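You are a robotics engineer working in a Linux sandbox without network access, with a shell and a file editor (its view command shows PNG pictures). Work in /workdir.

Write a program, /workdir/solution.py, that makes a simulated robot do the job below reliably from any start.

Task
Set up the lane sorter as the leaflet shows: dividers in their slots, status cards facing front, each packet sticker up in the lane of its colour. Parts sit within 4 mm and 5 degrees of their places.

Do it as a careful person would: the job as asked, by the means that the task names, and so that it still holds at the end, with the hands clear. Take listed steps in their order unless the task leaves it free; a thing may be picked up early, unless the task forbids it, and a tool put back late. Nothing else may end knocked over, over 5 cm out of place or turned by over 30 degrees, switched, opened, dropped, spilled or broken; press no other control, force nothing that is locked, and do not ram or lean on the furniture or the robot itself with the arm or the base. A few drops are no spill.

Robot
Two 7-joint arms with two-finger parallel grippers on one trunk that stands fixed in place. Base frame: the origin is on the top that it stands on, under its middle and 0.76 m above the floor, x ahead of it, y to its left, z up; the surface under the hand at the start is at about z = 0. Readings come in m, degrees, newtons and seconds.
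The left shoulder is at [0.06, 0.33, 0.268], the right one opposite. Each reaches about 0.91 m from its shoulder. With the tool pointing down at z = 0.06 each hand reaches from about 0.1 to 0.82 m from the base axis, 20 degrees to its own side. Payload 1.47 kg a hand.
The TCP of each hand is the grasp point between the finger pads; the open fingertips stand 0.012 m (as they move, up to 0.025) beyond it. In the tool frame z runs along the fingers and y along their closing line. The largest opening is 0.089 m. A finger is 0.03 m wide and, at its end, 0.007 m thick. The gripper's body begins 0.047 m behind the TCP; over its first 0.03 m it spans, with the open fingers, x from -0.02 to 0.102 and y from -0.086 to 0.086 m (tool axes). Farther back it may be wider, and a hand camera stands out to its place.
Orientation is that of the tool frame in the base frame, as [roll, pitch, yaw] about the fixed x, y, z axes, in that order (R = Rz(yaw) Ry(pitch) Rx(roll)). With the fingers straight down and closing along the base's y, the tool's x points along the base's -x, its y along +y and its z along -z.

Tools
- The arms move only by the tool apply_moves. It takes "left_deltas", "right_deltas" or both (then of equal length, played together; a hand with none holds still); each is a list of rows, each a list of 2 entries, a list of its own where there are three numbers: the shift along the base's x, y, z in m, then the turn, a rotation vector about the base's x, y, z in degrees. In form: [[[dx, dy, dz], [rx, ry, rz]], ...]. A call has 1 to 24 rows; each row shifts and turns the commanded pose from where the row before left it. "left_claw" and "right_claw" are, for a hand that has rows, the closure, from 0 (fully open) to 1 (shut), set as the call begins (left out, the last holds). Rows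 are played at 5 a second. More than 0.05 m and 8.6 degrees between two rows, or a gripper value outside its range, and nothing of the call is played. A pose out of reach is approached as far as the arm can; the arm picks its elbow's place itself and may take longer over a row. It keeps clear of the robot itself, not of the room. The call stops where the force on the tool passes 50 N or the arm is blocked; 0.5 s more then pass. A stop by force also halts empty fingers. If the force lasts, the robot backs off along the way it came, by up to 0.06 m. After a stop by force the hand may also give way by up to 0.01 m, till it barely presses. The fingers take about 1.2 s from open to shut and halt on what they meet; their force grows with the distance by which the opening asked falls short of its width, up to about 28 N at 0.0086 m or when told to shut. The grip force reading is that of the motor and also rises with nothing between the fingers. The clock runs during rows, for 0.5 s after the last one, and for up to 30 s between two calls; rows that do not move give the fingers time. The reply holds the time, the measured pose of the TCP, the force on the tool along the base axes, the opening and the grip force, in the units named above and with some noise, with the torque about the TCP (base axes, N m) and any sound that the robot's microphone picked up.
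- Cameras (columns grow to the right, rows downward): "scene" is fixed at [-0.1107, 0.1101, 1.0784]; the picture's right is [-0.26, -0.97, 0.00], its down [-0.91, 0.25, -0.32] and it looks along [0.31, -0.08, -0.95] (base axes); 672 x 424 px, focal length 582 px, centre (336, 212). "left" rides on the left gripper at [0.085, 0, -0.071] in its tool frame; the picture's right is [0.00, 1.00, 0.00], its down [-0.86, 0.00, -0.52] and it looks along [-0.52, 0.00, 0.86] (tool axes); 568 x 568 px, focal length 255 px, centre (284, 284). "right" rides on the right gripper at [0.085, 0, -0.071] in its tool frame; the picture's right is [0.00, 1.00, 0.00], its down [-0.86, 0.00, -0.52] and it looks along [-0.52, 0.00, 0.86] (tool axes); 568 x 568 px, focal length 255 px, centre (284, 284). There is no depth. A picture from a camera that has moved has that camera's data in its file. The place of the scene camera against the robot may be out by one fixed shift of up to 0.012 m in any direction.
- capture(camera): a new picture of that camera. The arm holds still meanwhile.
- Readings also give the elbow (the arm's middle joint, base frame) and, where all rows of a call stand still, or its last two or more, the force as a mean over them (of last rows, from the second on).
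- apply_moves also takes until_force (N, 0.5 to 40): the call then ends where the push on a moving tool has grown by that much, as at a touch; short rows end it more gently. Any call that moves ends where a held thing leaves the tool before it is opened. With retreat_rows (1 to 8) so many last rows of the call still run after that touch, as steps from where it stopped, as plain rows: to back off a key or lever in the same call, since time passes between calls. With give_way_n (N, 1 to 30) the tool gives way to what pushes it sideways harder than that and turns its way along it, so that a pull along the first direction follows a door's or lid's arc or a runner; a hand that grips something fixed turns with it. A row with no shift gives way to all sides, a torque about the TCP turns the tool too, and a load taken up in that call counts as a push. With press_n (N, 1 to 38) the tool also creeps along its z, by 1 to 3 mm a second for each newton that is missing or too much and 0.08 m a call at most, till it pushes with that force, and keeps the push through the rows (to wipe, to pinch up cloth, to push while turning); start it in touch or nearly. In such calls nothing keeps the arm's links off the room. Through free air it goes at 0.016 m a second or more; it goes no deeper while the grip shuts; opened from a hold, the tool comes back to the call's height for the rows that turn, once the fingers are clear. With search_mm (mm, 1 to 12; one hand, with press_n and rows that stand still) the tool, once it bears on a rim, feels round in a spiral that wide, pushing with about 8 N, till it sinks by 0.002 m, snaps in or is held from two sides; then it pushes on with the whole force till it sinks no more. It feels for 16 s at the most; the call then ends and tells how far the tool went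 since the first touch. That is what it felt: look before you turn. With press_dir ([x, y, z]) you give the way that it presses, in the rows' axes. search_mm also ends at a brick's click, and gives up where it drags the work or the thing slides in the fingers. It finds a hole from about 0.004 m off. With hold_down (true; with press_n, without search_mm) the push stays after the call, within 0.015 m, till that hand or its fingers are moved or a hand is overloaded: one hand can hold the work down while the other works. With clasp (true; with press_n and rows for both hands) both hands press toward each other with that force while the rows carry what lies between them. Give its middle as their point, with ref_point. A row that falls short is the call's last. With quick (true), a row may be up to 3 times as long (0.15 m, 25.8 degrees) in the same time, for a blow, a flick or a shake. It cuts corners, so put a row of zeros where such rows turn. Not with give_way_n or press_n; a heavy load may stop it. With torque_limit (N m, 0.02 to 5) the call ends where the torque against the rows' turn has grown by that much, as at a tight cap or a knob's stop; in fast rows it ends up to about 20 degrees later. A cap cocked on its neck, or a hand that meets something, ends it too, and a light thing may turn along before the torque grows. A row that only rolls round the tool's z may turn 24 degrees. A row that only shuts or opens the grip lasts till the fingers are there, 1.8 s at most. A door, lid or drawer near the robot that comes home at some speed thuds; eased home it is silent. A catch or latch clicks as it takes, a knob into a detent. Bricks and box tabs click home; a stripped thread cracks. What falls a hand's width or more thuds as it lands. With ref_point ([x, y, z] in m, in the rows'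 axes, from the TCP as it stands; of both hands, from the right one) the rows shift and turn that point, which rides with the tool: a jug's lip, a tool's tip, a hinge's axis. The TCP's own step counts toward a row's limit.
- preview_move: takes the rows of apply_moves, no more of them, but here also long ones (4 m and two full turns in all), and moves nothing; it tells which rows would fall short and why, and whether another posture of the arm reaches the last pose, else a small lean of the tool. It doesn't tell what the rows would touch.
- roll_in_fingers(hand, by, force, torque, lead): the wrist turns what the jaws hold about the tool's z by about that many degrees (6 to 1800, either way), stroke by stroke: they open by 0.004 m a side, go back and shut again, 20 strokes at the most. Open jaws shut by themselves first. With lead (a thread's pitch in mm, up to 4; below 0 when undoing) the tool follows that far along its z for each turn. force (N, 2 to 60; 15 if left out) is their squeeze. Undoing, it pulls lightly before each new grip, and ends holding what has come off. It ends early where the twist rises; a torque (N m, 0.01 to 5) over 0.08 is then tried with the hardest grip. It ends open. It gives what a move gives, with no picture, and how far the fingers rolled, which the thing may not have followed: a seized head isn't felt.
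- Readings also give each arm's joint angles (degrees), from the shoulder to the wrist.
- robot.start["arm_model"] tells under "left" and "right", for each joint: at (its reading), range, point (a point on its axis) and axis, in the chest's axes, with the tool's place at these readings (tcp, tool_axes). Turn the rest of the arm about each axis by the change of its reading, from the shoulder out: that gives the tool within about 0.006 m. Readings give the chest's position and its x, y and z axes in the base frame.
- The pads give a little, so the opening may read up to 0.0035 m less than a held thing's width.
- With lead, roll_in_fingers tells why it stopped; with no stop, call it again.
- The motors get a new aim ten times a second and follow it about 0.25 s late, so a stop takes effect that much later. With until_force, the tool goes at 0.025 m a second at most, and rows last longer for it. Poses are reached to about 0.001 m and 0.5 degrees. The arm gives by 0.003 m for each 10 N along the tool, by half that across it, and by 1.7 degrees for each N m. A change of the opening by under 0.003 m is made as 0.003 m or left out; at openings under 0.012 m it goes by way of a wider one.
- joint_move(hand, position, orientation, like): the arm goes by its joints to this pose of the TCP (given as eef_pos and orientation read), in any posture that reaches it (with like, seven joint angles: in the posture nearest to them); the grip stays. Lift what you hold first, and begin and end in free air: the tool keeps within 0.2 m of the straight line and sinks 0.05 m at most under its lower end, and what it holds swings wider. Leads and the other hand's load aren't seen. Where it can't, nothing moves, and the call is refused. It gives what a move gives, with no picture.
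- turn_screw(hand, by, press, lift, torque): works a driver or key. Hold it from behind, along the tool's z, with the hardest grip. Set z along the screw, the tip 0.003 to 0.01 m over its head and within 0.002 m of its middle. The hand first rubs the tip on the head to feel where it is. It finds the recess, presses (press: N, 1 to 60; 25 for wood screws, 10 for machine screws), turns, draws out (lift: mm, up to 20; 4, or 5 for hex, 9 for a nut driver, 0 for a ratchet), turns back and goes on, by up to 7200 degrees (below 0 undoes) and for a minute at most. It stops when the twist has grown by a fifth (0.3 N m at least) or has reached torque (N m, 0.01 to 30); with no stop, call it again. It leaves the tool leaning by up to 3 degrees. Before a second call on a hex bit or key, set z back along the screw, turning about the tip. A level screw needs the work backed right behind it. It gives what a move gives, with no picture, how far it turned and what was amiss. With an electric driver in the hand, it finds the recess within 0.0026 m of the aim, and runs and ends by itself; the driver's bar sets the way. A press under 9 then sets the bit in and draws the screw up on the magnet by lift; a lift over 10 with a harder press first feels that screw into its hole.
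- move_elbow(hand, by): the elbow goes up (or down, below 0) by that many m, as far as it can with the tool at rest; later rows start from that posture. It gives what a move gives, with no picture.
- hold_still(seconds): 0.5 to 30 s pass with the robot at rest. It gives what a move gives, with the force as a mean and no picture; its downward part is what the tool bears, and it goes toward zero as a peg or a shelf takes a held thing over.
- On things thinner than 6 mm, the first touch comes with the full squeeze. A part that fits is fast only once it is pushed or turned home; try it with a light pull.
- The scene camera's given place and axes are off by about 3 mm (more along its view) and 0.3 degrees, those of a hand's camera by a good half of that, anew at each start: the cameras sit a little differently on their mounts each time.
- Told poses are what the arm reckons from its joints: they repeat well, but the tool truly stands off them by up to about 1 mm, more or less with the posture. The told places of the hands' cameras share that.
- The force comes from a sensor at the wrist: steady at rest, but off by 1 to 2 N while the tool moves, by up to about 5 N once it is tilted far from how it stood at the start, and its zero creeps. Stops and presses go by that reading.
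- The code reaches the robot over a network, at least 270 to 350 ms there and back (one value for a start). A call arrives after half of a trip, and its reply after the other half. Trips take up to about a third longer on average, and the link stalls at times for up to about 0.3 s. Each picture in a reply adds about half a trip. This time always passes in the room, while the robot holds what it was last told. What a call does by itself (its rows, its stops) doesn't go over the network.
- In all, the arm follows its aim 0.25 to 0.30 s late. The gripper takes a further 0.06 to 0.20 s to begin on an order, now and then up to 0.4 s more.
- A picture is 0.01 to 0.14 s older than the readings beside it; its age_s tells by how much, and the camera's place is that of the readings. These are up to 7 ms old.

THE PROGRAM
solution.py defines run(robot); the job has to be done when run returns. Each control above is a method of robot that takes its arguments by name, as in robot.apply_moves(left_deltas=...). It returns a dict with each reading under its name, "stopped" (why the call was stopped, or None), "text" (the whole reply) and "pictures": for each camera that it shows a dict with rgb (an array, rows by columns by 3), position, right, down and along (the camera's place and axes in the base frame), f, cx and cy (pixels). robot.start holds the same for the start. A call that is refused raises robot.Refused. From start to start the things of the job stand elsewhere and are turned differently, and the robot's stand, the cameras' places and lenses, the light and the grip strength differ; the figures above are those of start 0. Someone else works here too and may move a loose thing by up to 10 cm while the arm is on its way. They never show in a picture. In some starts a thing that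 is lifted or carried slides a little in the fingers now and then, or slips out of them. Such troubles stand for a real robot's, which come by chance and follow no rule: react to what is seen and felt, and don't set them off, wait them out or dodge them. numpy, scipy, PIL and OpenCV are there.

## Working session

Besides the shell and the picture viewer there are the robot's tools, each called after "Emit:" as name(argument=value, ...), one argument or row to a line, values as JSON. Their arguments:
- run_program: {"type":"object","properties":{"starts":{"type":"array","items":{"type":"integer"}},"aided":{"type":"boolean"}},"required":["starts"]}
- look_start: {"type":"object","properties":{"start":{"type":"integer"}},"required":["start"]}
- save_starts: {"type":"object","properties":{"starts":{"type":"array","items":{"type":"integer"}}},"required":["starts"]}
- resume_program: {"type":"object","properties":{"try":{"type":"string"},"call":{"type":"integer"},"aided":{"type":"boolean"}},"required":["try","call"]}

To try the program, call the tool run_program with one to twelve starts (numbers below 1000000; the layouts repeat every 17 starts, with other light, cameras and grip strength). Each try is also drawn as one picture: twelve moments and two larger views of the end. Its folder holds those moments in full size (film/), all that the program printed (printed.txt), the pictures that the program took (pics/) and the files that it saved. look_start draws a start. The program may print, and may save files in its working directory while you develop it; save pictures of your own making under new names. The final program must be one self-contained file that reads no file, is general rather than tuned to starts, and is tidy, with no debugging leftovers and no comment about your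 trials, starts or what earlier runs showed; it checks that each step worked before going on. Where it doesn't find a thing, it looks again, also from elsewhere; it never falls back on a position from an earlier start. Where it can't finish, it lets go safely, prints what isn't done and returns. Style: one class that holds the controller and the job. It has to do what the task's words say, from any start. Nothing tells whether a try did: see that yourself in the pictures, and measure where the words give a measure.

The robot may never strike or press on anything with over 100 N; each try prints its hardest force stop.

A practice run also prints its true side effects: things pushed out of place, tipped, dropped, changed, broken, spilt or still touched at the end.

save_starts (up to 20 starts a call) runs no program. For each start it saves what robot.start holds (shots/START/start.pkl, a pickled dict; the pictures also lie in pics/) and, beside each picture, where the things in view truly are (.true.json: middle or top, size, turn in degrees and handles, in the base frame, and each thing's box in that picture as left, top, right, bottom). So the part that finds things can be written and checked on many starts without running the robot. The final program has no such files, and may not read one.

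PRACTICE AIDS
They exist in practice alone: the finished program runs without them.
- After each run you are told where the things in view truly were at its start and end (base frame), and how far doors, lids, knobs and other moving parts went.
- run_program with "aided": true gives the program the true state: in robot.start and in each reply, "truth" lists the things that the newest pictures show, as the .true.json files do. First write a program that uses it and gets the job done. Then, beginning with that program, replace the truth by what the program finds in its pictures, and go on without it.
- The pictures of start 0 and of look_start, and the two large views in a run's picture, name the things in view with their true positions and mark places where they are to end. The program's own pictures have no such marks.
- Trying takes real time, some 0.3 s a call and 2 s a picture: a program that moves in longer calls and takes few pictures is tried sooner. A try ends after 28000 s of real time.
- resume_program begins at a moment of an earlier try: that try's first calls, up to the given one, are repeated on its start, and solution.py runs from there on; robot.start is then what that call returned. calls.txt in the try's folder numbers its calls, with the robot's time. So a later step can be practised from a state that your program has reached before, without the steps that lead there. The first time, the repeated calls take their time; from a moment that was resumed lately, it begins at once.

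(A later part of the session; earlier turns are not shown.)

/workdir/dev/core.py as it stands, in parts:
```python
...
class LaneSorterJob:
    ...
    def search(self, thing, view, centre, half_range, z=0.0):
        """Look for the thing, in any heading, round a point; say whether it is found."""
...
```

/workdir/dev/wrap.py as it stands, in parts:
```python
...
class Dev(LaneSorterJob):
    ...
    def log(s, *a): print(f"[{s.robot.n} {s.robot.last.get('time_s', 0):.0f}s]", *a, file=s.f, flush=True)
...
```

```bash
cd /workdir; grep -B3 -A12 '> seek left sorter base' runs/053_start61/log.txt | cut -c1-170 | sed 's/  */ /g' | head -24; for r in 052_start44 052_start112 052_start27 053_start27 053_start61; do echo $r; grep -A1 -e mount runs/$r/log.txt | grep mount; grep -B1 PATH runs/$r/log.txt | grep fit; sed -n '1,/< search True/p' runs/$r/log.txt | grep -e 'fit' -e '< search'| cut -c1-120; done
```

```text
052_start44
[28 49s]   mount [-0.54, 1.06, -0.34, 0.0, -0.08, -0.22]
[47 84s]   mount [2.49, 0.11, 1.63, 0.0, 0.03, -0.02]
[56 103s]    fit #10 sorter base 1.00 d [-0.7  0.6  0.   0.   0.   0. ] err [-0.2 -0.1 -0.5] -0.2
[81 163s]    fit #11 sorter base 1.00 d [ 0.3 -1.1  0.  -1.   0.   0. ] err [ 0.3  0.5 -0.5] -0.2
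[362 551s]    fit #57 sorter base 0.98 d [0.3 0.8 0.  0.1 0.  0. ] err [ 0.3  0.3 -0.5] -0.2
[384 596s]    fit #58 sorter base 0.98 d [6.8 0.3 0.  1.7 0.  0. ] err [-0.   0.9 -0.5] 0.5
[410 654s]    fit #59 sorter base 0.96 d [-0.4 -0.3  0.  -2.8  0.   0. ] err [-0.4  0.3 -0.5] 0.7
[10 22s]      fit #0 sorter base 0.86 d [ 3.7 -4.5  0.   1.7  0.   0. ] err [-2.3 -2.4 -0.5] -0.3
[10 22s]      fit #0 sorter base 0.51 d [  0.8 -12.3   0.   -0.4   0.    0. ] err [25.3 32.1 -0.5] 179.6
[10 22s]      fit #0 sorter base 0.55 d [-3.1  2.2  0.   0.2  0.   0. ] err [ 119.2 -258.1   -0.5] 166.2
[10 22s]      fit #0 sorter base 0.46 d [-7.3 -4.8  0.   0.7  0.   0. ] err [ 319.8 -284.8   -0.5] 174.7
[10 22s]      fit #0 sorter base 0.27 d [-1.8  2.2  0.  -0.4  0.   0. ] err [ 25.3 -72.8  -0.5] 179.6
[10 22s]     < search False
[14 29s]      fit #1 sorter base 0.90 d [ 7.3 -3.9  0.   1.5  0.   0. ] err [-1.9  1.8 -0.5] -0.5
[14 29s]      fit #1 sorter base 0.43 d [-18.6  -7.5   0.    1.4   0.    0. ] err [14.6 19.8 -0.5] 179.4
[14 29s]      fit #1 sorter base 0.42 d [5.1 2.8 0.  1.4 0.  0. ] err [-2.  96.9 -0.5] -0.6
[14 29s]      fit #1 sorter base 0.22 d [-18.3  -1.8   0.    1.4   0.    0. ] err [ 14.8 -97.   -0.5] 179.4
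[14 29s]      fit #1 sorter base 0.30 d [-3.7  4.3  0.  -0.6  0.   0. ] err [ -2.  -92.8  -0.5] -0.6
[14 29s]     < search True
052_start112
[22 33s]   mount [-3.15, 0.64, 4.1, 0.0, 0.14, -0.22]
[41 67s]   mount [-2.03, -0.72, -0.04, 0.0, 0.07, 0.02]
[50 86s]    fit #9 sorter base 1.00 d [-0.2 -0.4  0.  -0.1  0.   0. ] err [-0.2 -0.4 -0.5] -0.7
[75 144s]    fit #10 sorter base 1.00 d [ 1.5 -0.8  0.   0.1  0.   0. ] err [ 0.3 -0.4 -0.5] -0.6
[419 593s]    fit #61 sorter base 0.96 d [-0.9 -0.4  0.  -0.1  0.   0. ] err [ 0.3 -0.3 -0.5] -0.7
[444 650s]    fit #62 sorter base 0.98 d [ 1.4  1.   0.  -1.3  0.   0. ] err [ 0.1 -0.7 -0.5] 0.0
[8 14s]      fit #0 sorter base 0.90 d [ 3.1 -4.9  0.  -0.7  0.   0. ] err [-2.7 -2.7 -0.5] -0.7
[8 14s]      fit #0 sorter base 0.03 d [-23.9  -7.2   0.   -0.3   0.    0. ] err [ 0.2 30.3 -0.5] 179.7
[8 14s]      fit #0 sorter base 0.36 d [-19.3  -1.6   0.    2.8   0.    0. ] err [-343.    65.6   -0.5] -5.2
[8 14s]      fit #0 sorter base 0.32 d [-8.1 -4.8  0.   1.7  0.   0. ] err [ 113.8 -267.    -0.5] 167.7
[8 14s]      fit #0 sorter base 0.22 d [-14.1   0.5   0.   -5.2   0.    0. ] err [ 312.8 -309.5   -0.5] -179.2
[8 14s]     < search True
052_start27
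[26 38s]   mount [-2.25, 0.13, 0.83, 0.0, -0.05, 0.2]
[45 72s]   mount [1.67, -0.62, 4.82, 0.0, -0.03, -0.1]
[54 90s]    fit #10 sorter base 1.00 d [-0.4  0.2  0.  -0.   0.   0. ] err [-0.5  0.4 -0.5] -0.4
[79 145s]    fit #11 sorter base 1.00 d [-0.6 -2.3  0.  -0.4  0.   0. ] err [-0.8  0.2 -0.5] 0.2
[398 542s]    fit #57 sorter base 0.95 d [-0.6  0.5  0.  -0.   0.   0. ] err [-0.9  0.6 -0.5] 0.3
[423 598s]    fit #58 sorter base 0.97 d [-0.2  0.   0.  -2.3  0.   0. ] err [-0.5 -0.  -0.5] -0.1
[8 13s]      fit #0 sorter base 0.39 d [2.5 6.2 0.  1.6 0.  0. ] err [-1.  96.8 -0.5] -0.4
[8 13s]      fit #0 sorter base 0.45 d [10.3 10.8  0.   1.6  0.   0. ] err [ -1.  -24.4  -0.5] -0.4
[8 13s]      fit #0 sorter base 0.20 d [ -2.4 -12.1   0.    1.7   0.    0. ] err [24.7 25.4 -0.5] 179.7
[8 13s]      fit #0 sorter base 0.26 d [-4.1 -5.2  0.   3.6  0.   0. ] err [ 112.6 -278.4   -0.5] 167.6
[8 13s]      fit #0 sorter base 0.24 d [-1.7  5.4  0.  -0.3  0.   0. ] err [ 24.6 -79.9  -0.5] 179.7
[8 13s]     < search False
[12 20s]      fit #1 sorter base 0.94 d [ 5.2 -6.6  0.  -0.4  0.   0. ] err [ 3.2  2.2 -0.5] -0.4
[12 20s]      fit #1 sorter base 0.31 d [-1.5  0.1  0.  -2.4  0.   0. ] err [  3.6 -93.8  -0.5] -0.4
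[12 20s]      fit #1 sorter base 0.30 d [-19.2  -5.1   0.   -0.6   0.    0. ] err [10.8 18.4 -0.5] 179.4
[12 20s]      fit #1 sorter base 0.13 d [-23.1  15.2   0.    3.6   0.    0. ] err [ 10.6 -79.1  -0.5] 179.6
[12 20s]      fit #1 sorter base 0.67 d [ 5.3  4.   0.  -9.6  0.   0. ] err [-325.8  296.8   -0.5] -5.6
[12 20s]     < search True
053_start27
[26 38s]   mount [-2.23, -0.4, 0.8, 0.0, -0.03, 0.1]
[45 71s]   mount [1.61, -0.51, 4.88, 0.0, -0.04, -0.07]
[54 89s]    fit #10 sorter base 1.00 d [-0.5  0.1  0.  -0.1  0.   0. ] err [-0.8  0.3 -0.5] -0.5
[79 145s]    fit #11 sorter base 1.00 d [-0.7 -3.2  0.  -0.5  0.   0. ] err [-0.2 -0.1 -0.5] 0.0
[8 13s]      fit #0 sorter base 0.40 d [2.3 6.  0.  1.6 0.  0. ] err [-1.2 96.6 -0.5] -0.4
[8 13s]      fit #0 sorter base 0.46 d [10.1  9.9  0.   1.6  0.   0. ] err [ -1.2 -25.3  -0.5] -0.4
[8 13s]      fit #0 sorter base 0.20 d [  0.4 -15.3   0.   -0.3   0.    0. ] err [24.7 25.7 -0.5] 179.7
[8 13s]      fit #0 sorter base 0.24 d [-1.5  5.4  0.  -0.3  0.   0. ] err [ 24.8 -79.8  -0.5] 179.7
[8 13s]      fit #0 sorter base 0.55 d [-18.8  -2.9   0.    3.1   0.    0. ] err [-338.9   69.9   -0.5] -4.9
[8 13s]     < search False
[12 20s]      fit #1 sorter base 0.93 d [ 5.5 -6.6  0.  -0.3  0.   0. ] err [ 3.5  2.3 -0.5] -0.3
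[12 20s]      fit #1 sorter base 0.32 d [ 5.8 -3.5  0.   3.7  0.   0. ] err [  4.  -93.9  -0.5] -0.3
[12 20s]      fit #1 sorter base 0.27 d [-19.5  -5.3   0.   -0.6   0.    0. ] err [10.4 18.2 -0.5] 179.4
[12 20s]      fit #1 sorter base 0.29 d [-19.2   8.2   0.    1.7   0.    0. ] err [ 10.2 -86.8  -0.5] 179.7
[12 20s]      fit #1 sorter base 0.27 d [10.9 13.7  0.   1.8  0.   0. ] err [-26.7  72.8  -0.5] -48.2
[12 20s]     < search True
053_start61
[43 70s]   mount [-2.65, 0.48, 1.61, 0.0, 0.17, -0.01]
[62 104s]   mount [0.75, -0.03, 6.11, 0.0, 0.17, -0.03]
[71 123s]    fit #14 sorter base 1.00 d [-0.8  0.3  0.  -0.   0.   0. ] err [ 0.1  0.5 -0.5] -0.3
[96 180s]    fit #15 sorter base 1.00 d [ 0.4 -0.7  0.  -0.5  0.   0. ] err [-0.5  0.9 -0.5] 0.2
[9 20s]      fit #0 sorter base 0.38 d [6.1 5.  0.  1.7 0.  0. ] err [-0.7 95.8 -0.5] -0.3
[9 20s]      fit #0 sorter base 0.36 d [10.6  2.5  0.   3.6  0.   0. ] err [ -0.7 -29.7  -0.5] -0.4
[9 20s]      fit #0 sorter base 0.60 d [-2.1 -1.5  0.  -0.2  0.   0. ] err [25.2 32.4 -0.5] 179.8
[9 20s]      fit #0 sorter base 0.26 d [-1.2 -9.   0.  -1.4  0.   0. ] err [ 296.3 -285.6   -0.5] 174.6
[9 20s]      fit #0 sorter base 0.33 d [-19.4  -3.3   0.    1.1   0.    0. ] err [-339.4   68.6   -0.5] -4.9
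[9 20s]     < search True
```

```bash
cd /workdir; python - <<'E'
import re,glob,numpy as np
first=[];good=[];bad=[]
for f in glob.glob('runs/0[345]*/log.txt')+glob.glob('runs/027*/log.txt'):
    z=0
    for l in open(f):
        m=re.search(r'go [lr] \[\s*(\S+)\s+(\S+)\s+(\S+)',l)
        if m: z=float(m[3])
        m=re.search(r'fit #(\d+) sorter base (\S+) d .* err \[(.*)\] (\S+)',l)
        if m and z>200:
            e=np.array(m[3].split(),float); ok=np.abs(e).max()<7 and abs(float(m[4]))<3
            ((first if int(m[1])<2 else good) if ok else bad).append((float(m[2]),f.split('/')[1],int(m[1])))
print(len(first),sorted(first)[:6]);print(len(good),sorted(good)[:14]);print(len(bad),sorted(bad)[-8:])
E
```

```text
86 [(0.38, '044_start105', 1), (0.42, '043_start12', 1), (0.62, '044_start105', 0), (0.64, '027_start69', 0), (0.64, '043_start12', 0), (0.67, '027_start41', 0)]
1475 [(0.0, '038_start62', 88), (0.0, '038_start62', 90), (0.0, '038_start62', 91), (0.0, '038_start62', 92), (0.0, '039_start62', 21), (0.0, '039_start62', 23), (0.0, '039_start62', 24), (0.0, '039_start62', 32), (0.0, '039_start62', 34), (0.0, '039_start62', 35), (0.0, '039_start62', 48), (0.0, '039_start62', 50), (0.0, '039_start62', 51), (0.0, '039_start62', 52)]
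298 [(0.64, '044_start101', 0), (0.64, '051_start44', 11), (0.65, '042_start14', 115), (0.67, '051_start44', 9), (0.67, '052_start27', 1), (0.69, '044_start104', 0), (0.69, '051_start44', 9), (0.87, '051_start44', 9)]
```

```bash
cd /workdir/dev && wc -l core.py && cat ed.py && cat build.sh && sed -n 1,420p core.py
```

```text
1601 core.py
P='/workdir/dev/core.py'
s=open(P).read()
def rep(a,b,n=1):
    global s
    assert s.count(a)==n,(a,s.count(a)); s=s.replace(a,b)
def between(a,b,new):
    global s
    i=s.index(a); k=s.index(b,i+1); s=s[:i]+new+s[k:]
def save(): open(P,'w').write(s)
#!/bin/bash
cd /workdir
if [ "$1" = final ]; then cp dev/core.py solution.py; else cat dev/core.py dev/wrap.py > solution.py; fi
python -c "import ast;ast.parse(open('solution.py').read())" && awk 'length>100{print FILENAME": "FNR" too long"}' dev/core.py
"""Set up the lane sorter as its leaflet shows: dividers, then status cards, then packets.

Every thing is modelled as a few convex blocks. It is found in the hand cameras' pictures by
trying poses against colour maps, and measured by fitting its edges to those in the picture.
Poses are 4 x 4 matrices in m; the sizes of the things are listed in mm.
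"""
from contextlib import suppress
from heapq import heappop, heappush
from itertools import permutations, product
from types import SimpleNamespace as Record

import cv2
import numpy as np
from scipy.ndimage import grey_closing
from scipy.optimize import least_squares
from scipy.spatial.distance import cdist
from scipy.spatial.transform import Rotation

MM = 0.001
X, Y, Z, YAW, PITCH, ROLL = range(6)

# Rough colour of each kind of surface.
LOOKS = {
    'table': (55, 58, 66), 'grey': (180, 180, 180), 'black': (28, 28, 28),
    'paper': (220, 220, 220), 'rim': (195, 205, 220), 'clear': (80, 80, 80),
    'kraft': (175, 140, 85), 'yellow': (220, 190, 35), 'blue': (75, 135, 220),
    'green': (65, 175, 85), 'red': (220, 70, 60),
}
LOOK_NAMES = list(LOOKS)
PALETTE = np.array(list(LOOKS.values()), float)
COLOURS = ('yellow', 'blue', 'green', 'red')

# The sorter: x runs from the low front wall to the card holders, y to the left.
FLOOR = 14.5
WALL = 8 * MM
LANES = (142.5, 47.5, -47.5, -142.5)
DIVIDER_SEATS = (-95, 0, 95)
CARD_SEAT_X, CARD_SEAT_Z = 85, 75
CLEARANCES = {'divider': 0.095, 'card': 0.055, 'packet': 0.045}
# Shifts, along and across the fingers, with which a part is offered to its seat.
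SEAT_TRIALS = ((0, 0), (1.5, 0), (-1.5, 0), (0, 1), (0, -1), (3, 0), (-3, 0))
# Seen from behind the fingers, a card seems to stand this much (m) farther along them.
CARD_BIAS = 0.001
# The rack's slots, the packets (length, width, height) and the leaflet's view from above.
DIVIDER_SLOTS = [(0, y, 9) for y in (5, 50, 95)]
CARD_SLOTS = [(x, -68.5, 9) for x in (-75, -25, 25, 75)]
PACKETS = {'yellow': (124, 52, 40), 'blue': (130, 50, 31),
           'green': (120, 54, 35), 'red': (126, 48, 46)}
TRAY_FLOOR = 4
PRINT_CONTRAST = 0.035
LEAFLET_LEAN = 60
LEAFLET_STICKERS = [(54.5, y) for y in (-89.4, -118.9, -148.5, -178.0)]

# A hand's frame is the tool's, flipped so that z points up and the camera sits at -x.
TOOL_DOWN = np.diag([-1.0, 1.0, -1.0])
FULL_OPENING = 0.089
FINGER_THICKNESS = 0.0145
SHOULDER_X, SHOULDER_Y = 0.06, 0.33
# What stands on the table of the arms and of the camera mast: x, y and radius.
ARM_FEET = np.array([(SHOULDER_X, SHOULDER_Y, 0.063), (SHOULDER_X, -SHOULDER_Y, 0.063)])
MAST_FOOT = (0, 0, 0.05)
SHOULDER_ROOM = 0.168  # a hand needs to be about this far from the middle of an arm's foot
SLIDING_SLACK = 0.008
WRIST_MIDDLE = -15
CARRY_Z = 0.22
APPROACH = 0.15
OPEN_X = 0.26  # from here outward a hand can turn without meeting the robot
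# Where a fallen part changes hands, and how far apart along it the two grips lie.
HANDOVER_PLACE = (0.34, 0.0, 0.27)
HANDS_APART = 0.05

# How far (pixels) from a model's edge the picture's is looked for, in each round of a fit.
WIDE_RADII, RADII = (9, 7, 5, 4), (4, 3, 2, 2)
# From close by, small faults of a model show, and fewer of its edges are met.
CLOSE_UP_AGREEMENT = 0.27
BLOCK_FACES = ((0, 1, 3, 2), (4, 6, 7, 5), (0, 4, 5, 1), (2, 3, 7, 6), (0, 2, 6, 4), (1, 5, 7, 3))
BLOCK_EDGES = [(a, a + bit) for a in range(8) for bit in (1, 2, 4) if not a & bit]


class LaneSorterJob:
    """The controller and the job."""

    def __init__(self, robot):
        self.robot = robot
        self.left, self.right = (
            Record(side=side, sign=sign, parent=None, load=None, span=0, mount=np.zeros(6))
            for side, sign in (('left', 1), ('right', -1)))
        self.take_readings(robot.start)
        self.base = self.model_base()
        self.rack = self.model_rack()
        self.leaflet = self.model_leaflet()
        self.dividers = [self.model_divider(number) for number in (1, 2, 3)]
        self.cards = {colour: self.model_card(colour) for colour in COLOURS}
        self.packets = {colour: self.model_packet(colour) for colour in COLOURS}
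        self.parts = [*self.dividers, *self.cards.values(), *self.packets.values()]
        self.part, self.failed_grips = self.parts[0], set()
        for part in self.parts:
            part.grip, part.done, part.doubts = part.grips[0], False, []
            part.origin = part.last_place = part.lie = None
            _, part.width, part.height = part.size
            part.middle = self.pose(z=part.height / 2, yaw=self.angles(part.grip)[0])
            # The turns that leave its outline as it is; the first two keep it upright.
            rolls = range(0, 360, 90 if abs(part.width - part.height) < 0.005 else 180)
            part.turns = [part.middle @ self.pose(yaw=yaw, roll=roll) @ np.linalg.inv(part.middle)
                          for roll, yaw in product(rolls, (0, 180))]

    # ---- The job ---------------------------------------------------------------------------

    def run(self):
        try:
            self.prepare()
            for _ in range(3):
                self.make_room()
                for part in self.parts:
                    if not part.done:
                        self.install(part)
                if self.inspect():
                    break
        except (RuntimeError, self.robot.Refused) as trouble:
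            print(f'Stopped: {trouble}.')
        self.finish()

    def prepare(self):
        """Find the sorter, read the leaflet and give each part its seat."""
        for hand in (self.left, self.right):
            self.move(hand, self.level(hand.local, max(hand.local[Z, 3], 0.34)))
        self.use(self.right)
        self.locate(self.right, self.base, (0.29, 0.0))
        self.calibrate(self.right)
        order = self.read_leaflet()
        print('Lanes from left to right:', ', '.join(order))
        for divider, y in zip(self.dividers, DIVIDER_SEATS):
            divider.seat = self.pose_mm(0, y, FLOOR)
        for colour, y in zip(order, LANES):
            self.cards[colour].seat = self.pose_mm(CARD_SEAT_X, y, CARD_SEAT_Z)
            self.packets[colour].seat = self.pose_mm(0, y, FLOOR)
        # Tallest packet first: it can be gripped over the top of any that lies close by.
        self.parts = [*self.dividers, *(self.cards[colour] for colour in order),
                      *sorted(self.packets.values(), key=lambda packet: -packet.height)]
        self.calibrate(self.left)

    def calibrate(self, hand):
        """Learn how the hand's camera sits on its mount, from three views of the sorter."""
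        self.use(hand)
        for attempt in range(3):
            x, y = self.base.local[:2, 3]
            views = [self.look_down(hand, x, y + hand.sign * aside, z, yaw + 15 * attempt)
                     for aside, z, yaw in ((0.06, 0.22, 30), (0, 0.28, 120), (-0.06, 0.22, 210))]
            if self.fit_mount(hand, views):
                return
            self.locate(hand, self.base, (x, y))
        raise RuntimeError(f'the views of the {hand.side} camera do not agree')

    def read_leaflet(self):
        """The colours of the lanes from left to right, from the leaflet's view from above."""
        x, y = self.base.local[:2, 3]
        for ahead, aside in ((0.14, -0.05), (0.2, -0.1), (0.08, 0.05), (0.14, -0.2), (0.14, 0.2)):
            self.travel(self.right, self.pose(min(x + ahead, 0.48), y + aside, 0.32, 0, -20))
            view = self.look(self.right)
            if not self.search(self.leaflet, view, (x + 0.2, y), 0.22):
                continue
            maps = self.colour_maps(view)
            pixels = self.project(view, self.carry(self.leaflet.local, self.leaflet.stickers))
            for order in permutations(COLOURS):
                if all(self.lookup(maps[colour], pixel) > 0.3
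                       for colour, pixel in zip(order, pixels)):
                    return order
        raise RuntimeError('the leaflet cannot be read')

    def install(self, part):
        """Bring a part to its seat; after any trouble look for it anew and start over."""
        self.part, lost, misses = part, part.local is None, 0
        for _ in range(12):
            hand = chosen = part.hand
            try:
                self.use(hand)
                upright = not lost or self.find(hand, part)
                if not (upright and self.pick(hand, part)):
                    misses += upright
                    if upright and misses < 3:
                        raise RuntimeError(f'it does not stand ready for the {hand.side} hand')
                    self.find_fallen(hand, part)
                    hand = self.take_up(hand, part)
                self.place(hand, part)
                part.done = self.check(hand, part)
                if part.done:
                    return
                print(f'The {part.name} does not sit right yet.')
                lost = False
            except (RuntimeError, self.robot.Refused) as trouble:
                print(f'The {part.name}: {trouble}.')
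                for each in (self.left, self.right):
                    self.put_back(each)
                lost = part.hand is chosen or part.local is None
        raise RuntimeError(f'the {part.name} will not go to its seat')

    def pick(self, hand, part):
        """Measure an upright part, grip it and lift it; say whether it stood ready for that."""
        if not self.choose_grip(hand, part):
            return False
        view = self.look_at(hand, part)
        # A packet that lies on top of something fits too, but less well.
        demand = 0.7 if part.kind == 'packet' else None
        if not self.track(part, view, (X, Y, YAW, part.tilt), demand=demand):
            return False
        if part.kind == 'card':
            self.orient(part, [view], part.turns[:2])
            if not self.choose_grip(hand, part):
                return False
        left, right = self.finger_margins(part, view)
        opening = part.width + left + right
        aim = part.grip @ self.pose(y=(left - right) / 2)
        self.come_over(hand, self.where(part) @ aim, 0.04, opening)
        if not self.confirm(hand, part):
            return False
        goal = self.level(self.where(part) @ aim)
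        if self.feel_down(hand, goal, 3) and hand.local[Z, 3] > goal[Z, 3] + 0.004:
            if part.kind == 'packet' and part.parent is self.base:
                self.centre_in_lane(hand, part)
            elif abs(left - right) > 0.002:
                self.draw_aside(hand, part, np.sign(left - right))
            raise RuntimeError('the fingers met something')
        if not self.confirm(hand, part):
            return False
        self.grasp(hand, part, part.width)
        part.origin = Record(parent=part.parent, local=part.local)
        self.take_on(hand, part)
        self.move(hand, self.level(hand.local, rise=0.035), step=0.015)
        return True

    def confirm(self, hand, part):
        """Whether, seen from close by, the part stands in line between the fingers."""
        free = {'divider': (Y, YAW), 'card': (X, YAW), 'packet': (X, Y, YAW)}[part.kind]
        return self.track(part, self.look(hand), (*free, part.tilt), 5, CLOSE_UP_AGREEMENT)

    def place(self, hand, part):
        """Lower the held part into its seat, and let go once it bears there."""
        for attempt, (along, across) in enumerate(SEAT_TRIALS):
            goal = self.where(self.base) @ part.seat @ np.linalg.inv(part.local)
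            viewpoint = self.level(goal, CARRY_Z)
            if part.kind == 'card':
                viewpoint[:2, 3] += 0.4 * (self.base.local[:2, 3] - viewpoint[:2, 3])
            self.travel(hand, viewpoint)
            if not self.track(self.base, self.look(hand)):
                self.locate(hand, self.base, self.base.local[:2, 3])
                continue
            goal = self.where(self.base) @ part.seat @ np.linalg.inv(part.local)
            goal = goal @ self.pose_mm(along, across)
            self.come_over(hand, goal, CLEARANCES[part.kind])
            touched = self.feel_down(hand, self.pose(z=-0.006) @ goal,
                                     3 if part.kind == 'packet' else 5)
            # A part that has slid down in the fingers bears early; the check after it tells.
            allowance = 0.011 if part.kind == 'packet' or attempt == 0 else 0.022
            seated = touched and hand.local[Z, 3] < goal[Z, 3] + allowance
            if seated and (attempt > 0 or part.kind == 'packet' or self.base_stayed(hand)):
                self.let_go(hand, self.base)
                return
            print(f'The {part.name} did not come to rest in its seat; lifting it again.')
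        raise RuntimeError('it does not go in')

    def base_stayed(self, hand):
        """Whether the sorter is still where it was measured; if not, a plate would fall over."""
        before = self.base.local
        seen = self.track(self.base, self.look(hand), reach=5, demand=CLOSE_UP_AGREEMENT)
        moved, self.base.local = self.difference(before, self.base.local)[0], before
        return seen and moved < 0.004

    def check(self, hand, part):
        """Look at a part that was just let go, and say whether it sits in its seat."""
        return self.is_seated(part, self.look_at(hand, part), 0.003)

    def is_seated(self, part, view, tolerance):
        before = part.local
        if part.kind == 'packet':
            seen = self.track(part, view, (X, Y, YAW, Z))
        else:
            part.local = part.seat
            seen = self.track(part, view, (Z, PITCH) if part.kind == 'divider' else (Z, ROLL))
            if part.kind == 'card':
                seen = seen and self.has_its_colour(part, view)
                self.orient(part, [view], part.turns[:2])
        if not seen:
            part.local = before
        *aside, up = part.local[:3, 3] - part.seat[:3, 3]
        turn = self.difference(part.local, part.seat)[1]
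        down = up < (0.0035 if part.kind == 'card' else 0.006)
        return seen and down and np.hypot(*aside) < tolerance and turn < 3.5

    def inspect(self):
        """Look into each lane once more, and mark what has left its seat as not done."""
        hand = self.right
        self.use(hand)
        confirmed = set()
        for packet in self.packets.values():
            view = self.look_at(hand, packet)
            confirmed |= {part.name for part in self.parts
                          if abs(part.seat[Y, 3] - packet.seat[Y, 3]) < 0.05
                          and self.is_seated(part, view, 0.0035)}
        for part in self.parts:
            if part.name not in confirmed:
                self.use(part.hand)
                part.done = self.is_seated(part, self.look_at(part.hand, part), 0.0035)
        return all(part.done for part in self.parts)

    def finish(self):
        for hand in (self.left, self.right):
            try:
                self.put_back(hand)
                self.park(hand)
            except (RuntimeError, self.robot.Refused) as trouble:
                print(f'The {hand.side} hand could not be cleared away: {trouble}.')
        undone = [part.name for part in self.parts if not part.done]
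        print('Not done: ' + ', '.join(undone) if undone else 'The lane sorter is set up.')

    # ---- A sorter that stands too close to an arm ------------------------------------------

    def make_room(self):
        seats = np.array([part.seat[:3, 3] for part in self.parts])

        def lack_of_room(pose):
            return SHOULDER_ROOM - cdist(self.carry(pose, seats)[:, :2], ARM_FEET[:, :2]).min()

        if lack_of_room(self.base.local) > SLIDING_SLACK:
            self.use(self.left)
            self.locate_rack(self.left)
            self.slide_sorter(lack_of_room)

    def slide_sorter(self, shortfall):
        """Slide the sorter, by its front wall and its outer end, to a pose with no shortfall."""
        near = self.right if self.base.local[Y, 3] < 0 else self.left
        far, end = self.other(near), np.sign(self.base.local[X, Y])
        hands = far, near
        grips = self.pose_mm(-84, -47.5 * end, 43, -90 * end), self.pose_mm(0, 194 * end, 58)
        for _ in range(4):
            self.use(far)
            self.travel(far, self.level(self.base.local @ grips[0], CARRY_Z), FULL_OPENING)
            if not self.track(self.base, self.look(far), reach=15):
                self.locate(far, self.base, self.base.local[:2, 3])
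            path = self.sliding_path(shortfall)
            if shortfall(path[0]) < max(shortfall(path[-1]), 0) + SLIDING_SLACK:
                return
            try:
                for hand, grip in zip(hands, grips):
                    if self.reach_down(hand, self.base.local @ grip, WALL + 0.012):
                        raise RuntimeError('the fingers met something')
                self.carry_sorter(hands, path)
            except RuntimeError as trouble:
                print(f'Sliding the sorter: {trouble}.')
            for hand in hands:
                self.set_opening(hand, WALL + 0.012)
            for hand in hands:
                self.move(hand, self.level(hand.local, max(hand.local[Z, 3], CARRY_Z)))
        print('The sorter could not be slid all the way.')

    def carry_sorter(self, hands, path):
        """Close both hands on the sorter's walls and lead it along a path."""
        for hand in hands:
            self.grasp(hand, self.base, WALL)
        grips = [np.linalg.inv(path[0]) @ hand.local for hand in hands]
        for first in range(1, len(path), 8):
            leg = np.array(path[first:first + 8])
            reply = self.robot.apply_moves(until_force=25, **{
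                f'{hand.side}_deltas': self.rows_through([hand.local, *leg @ grip])
                for hand, grip in zip(hands, grips)})
            self.take_readings(reply)
            if reply['stopped']:
                raise RuntimeError('it caught on something')
            self.base.local = leg[-1]

    def sliding_path(self, shortfall):
        """Poses that lead the sorter to the least shortfall, well clear of the other things."""
        others = [thing for thing in self.known_things()
                  if thing is not self.base and thing.parent is not self.base]
        discs = np.r_[ARM_FEET, [MAST_FOOT], self.edge_points(others) * (1, 1, 0)]
        half = self.base.corners.max(0)[:2]
        steps = list(product((-4, 0, 4), (-4, 0, 4), (-2, 0, 2)))
        queue, seen = [(0, (0, 0, 0), [])], {(0, 0, 0)}
        least, best = np.inf, None
        while queue and least > 0:
            cost, (x, y, yaw), path = heappop(queue)
            pose = self.base.local @ self.pose_mm(x, y, 0, yaw)
            beyond = np.abs((discs[:, :2] - pose[:2, 3]) @ pose[:2, :2]) - half
            room = (np.linalg.norm(np.maximum(beyond, 0), axis=1) - discs[:, 2]).min()
            if path and (room < 0.005 or np.hypot(x, y) > 100):
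                continue
            path = [*path, pose]
            if shortfall(pose) < least:
                least, best = shortfall(pose), path
            for step in steps:
                place = (x + step[0], y + step[1], yaw + step[2])
                if place not in seen:
                    seen.add(place)
                    heappush(queue, (cost + np.linalg.norm(step) / max(room, MM), place, path))
        return best

    # ---- Looking for things ----------------------------------------------------------------

    def look_down(self, hand, x, y, z, yaw, opening=None):
        """A view from above a point, or from as near to that as the free space allows."""
        x = np.clip(x, OPEN_X, 0.42)
        y = np.clip(y, self.side_limit(self.right), self.side_limit(self.left))
        self.travel(hand, self.pose(x, y, z, hand.sign * yaw), opening)
        return self.look(hand)

    def locate(self, hand, thing, centre):
        if not self.seek(hand, thing, [centre]):
            raise RuntimeError(f'the {thing.name} is not to be seen')

    def locate_rack(self, hand):
        beside = self.pose(0.06, 0.35) @ self.base.local
        guess = beside if self.rack.local is None else self.rack.local
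        self.locate(hand, self.rack, guess[:2, 3])

    def seek(self, hand, thing, centres, z=0.0):
        """Search for an upright thing round some points, from one viewpoint after another."""
        viewpoints = ((0, 0.34, 20), (0, 0.3, 110), (0, 0.32, 200),
                      (-0.15, 0.36, 160), (0.12, 0.38, 60))
        for (aside, height, yaw), (x, y) in list(product(viewpoints, centres))[:6]:
            view = self.look_down(hand, x, y + hand.sign * aside, height, yaw)
            if self.search(thing, view, (x, y), 0.24, z):
```

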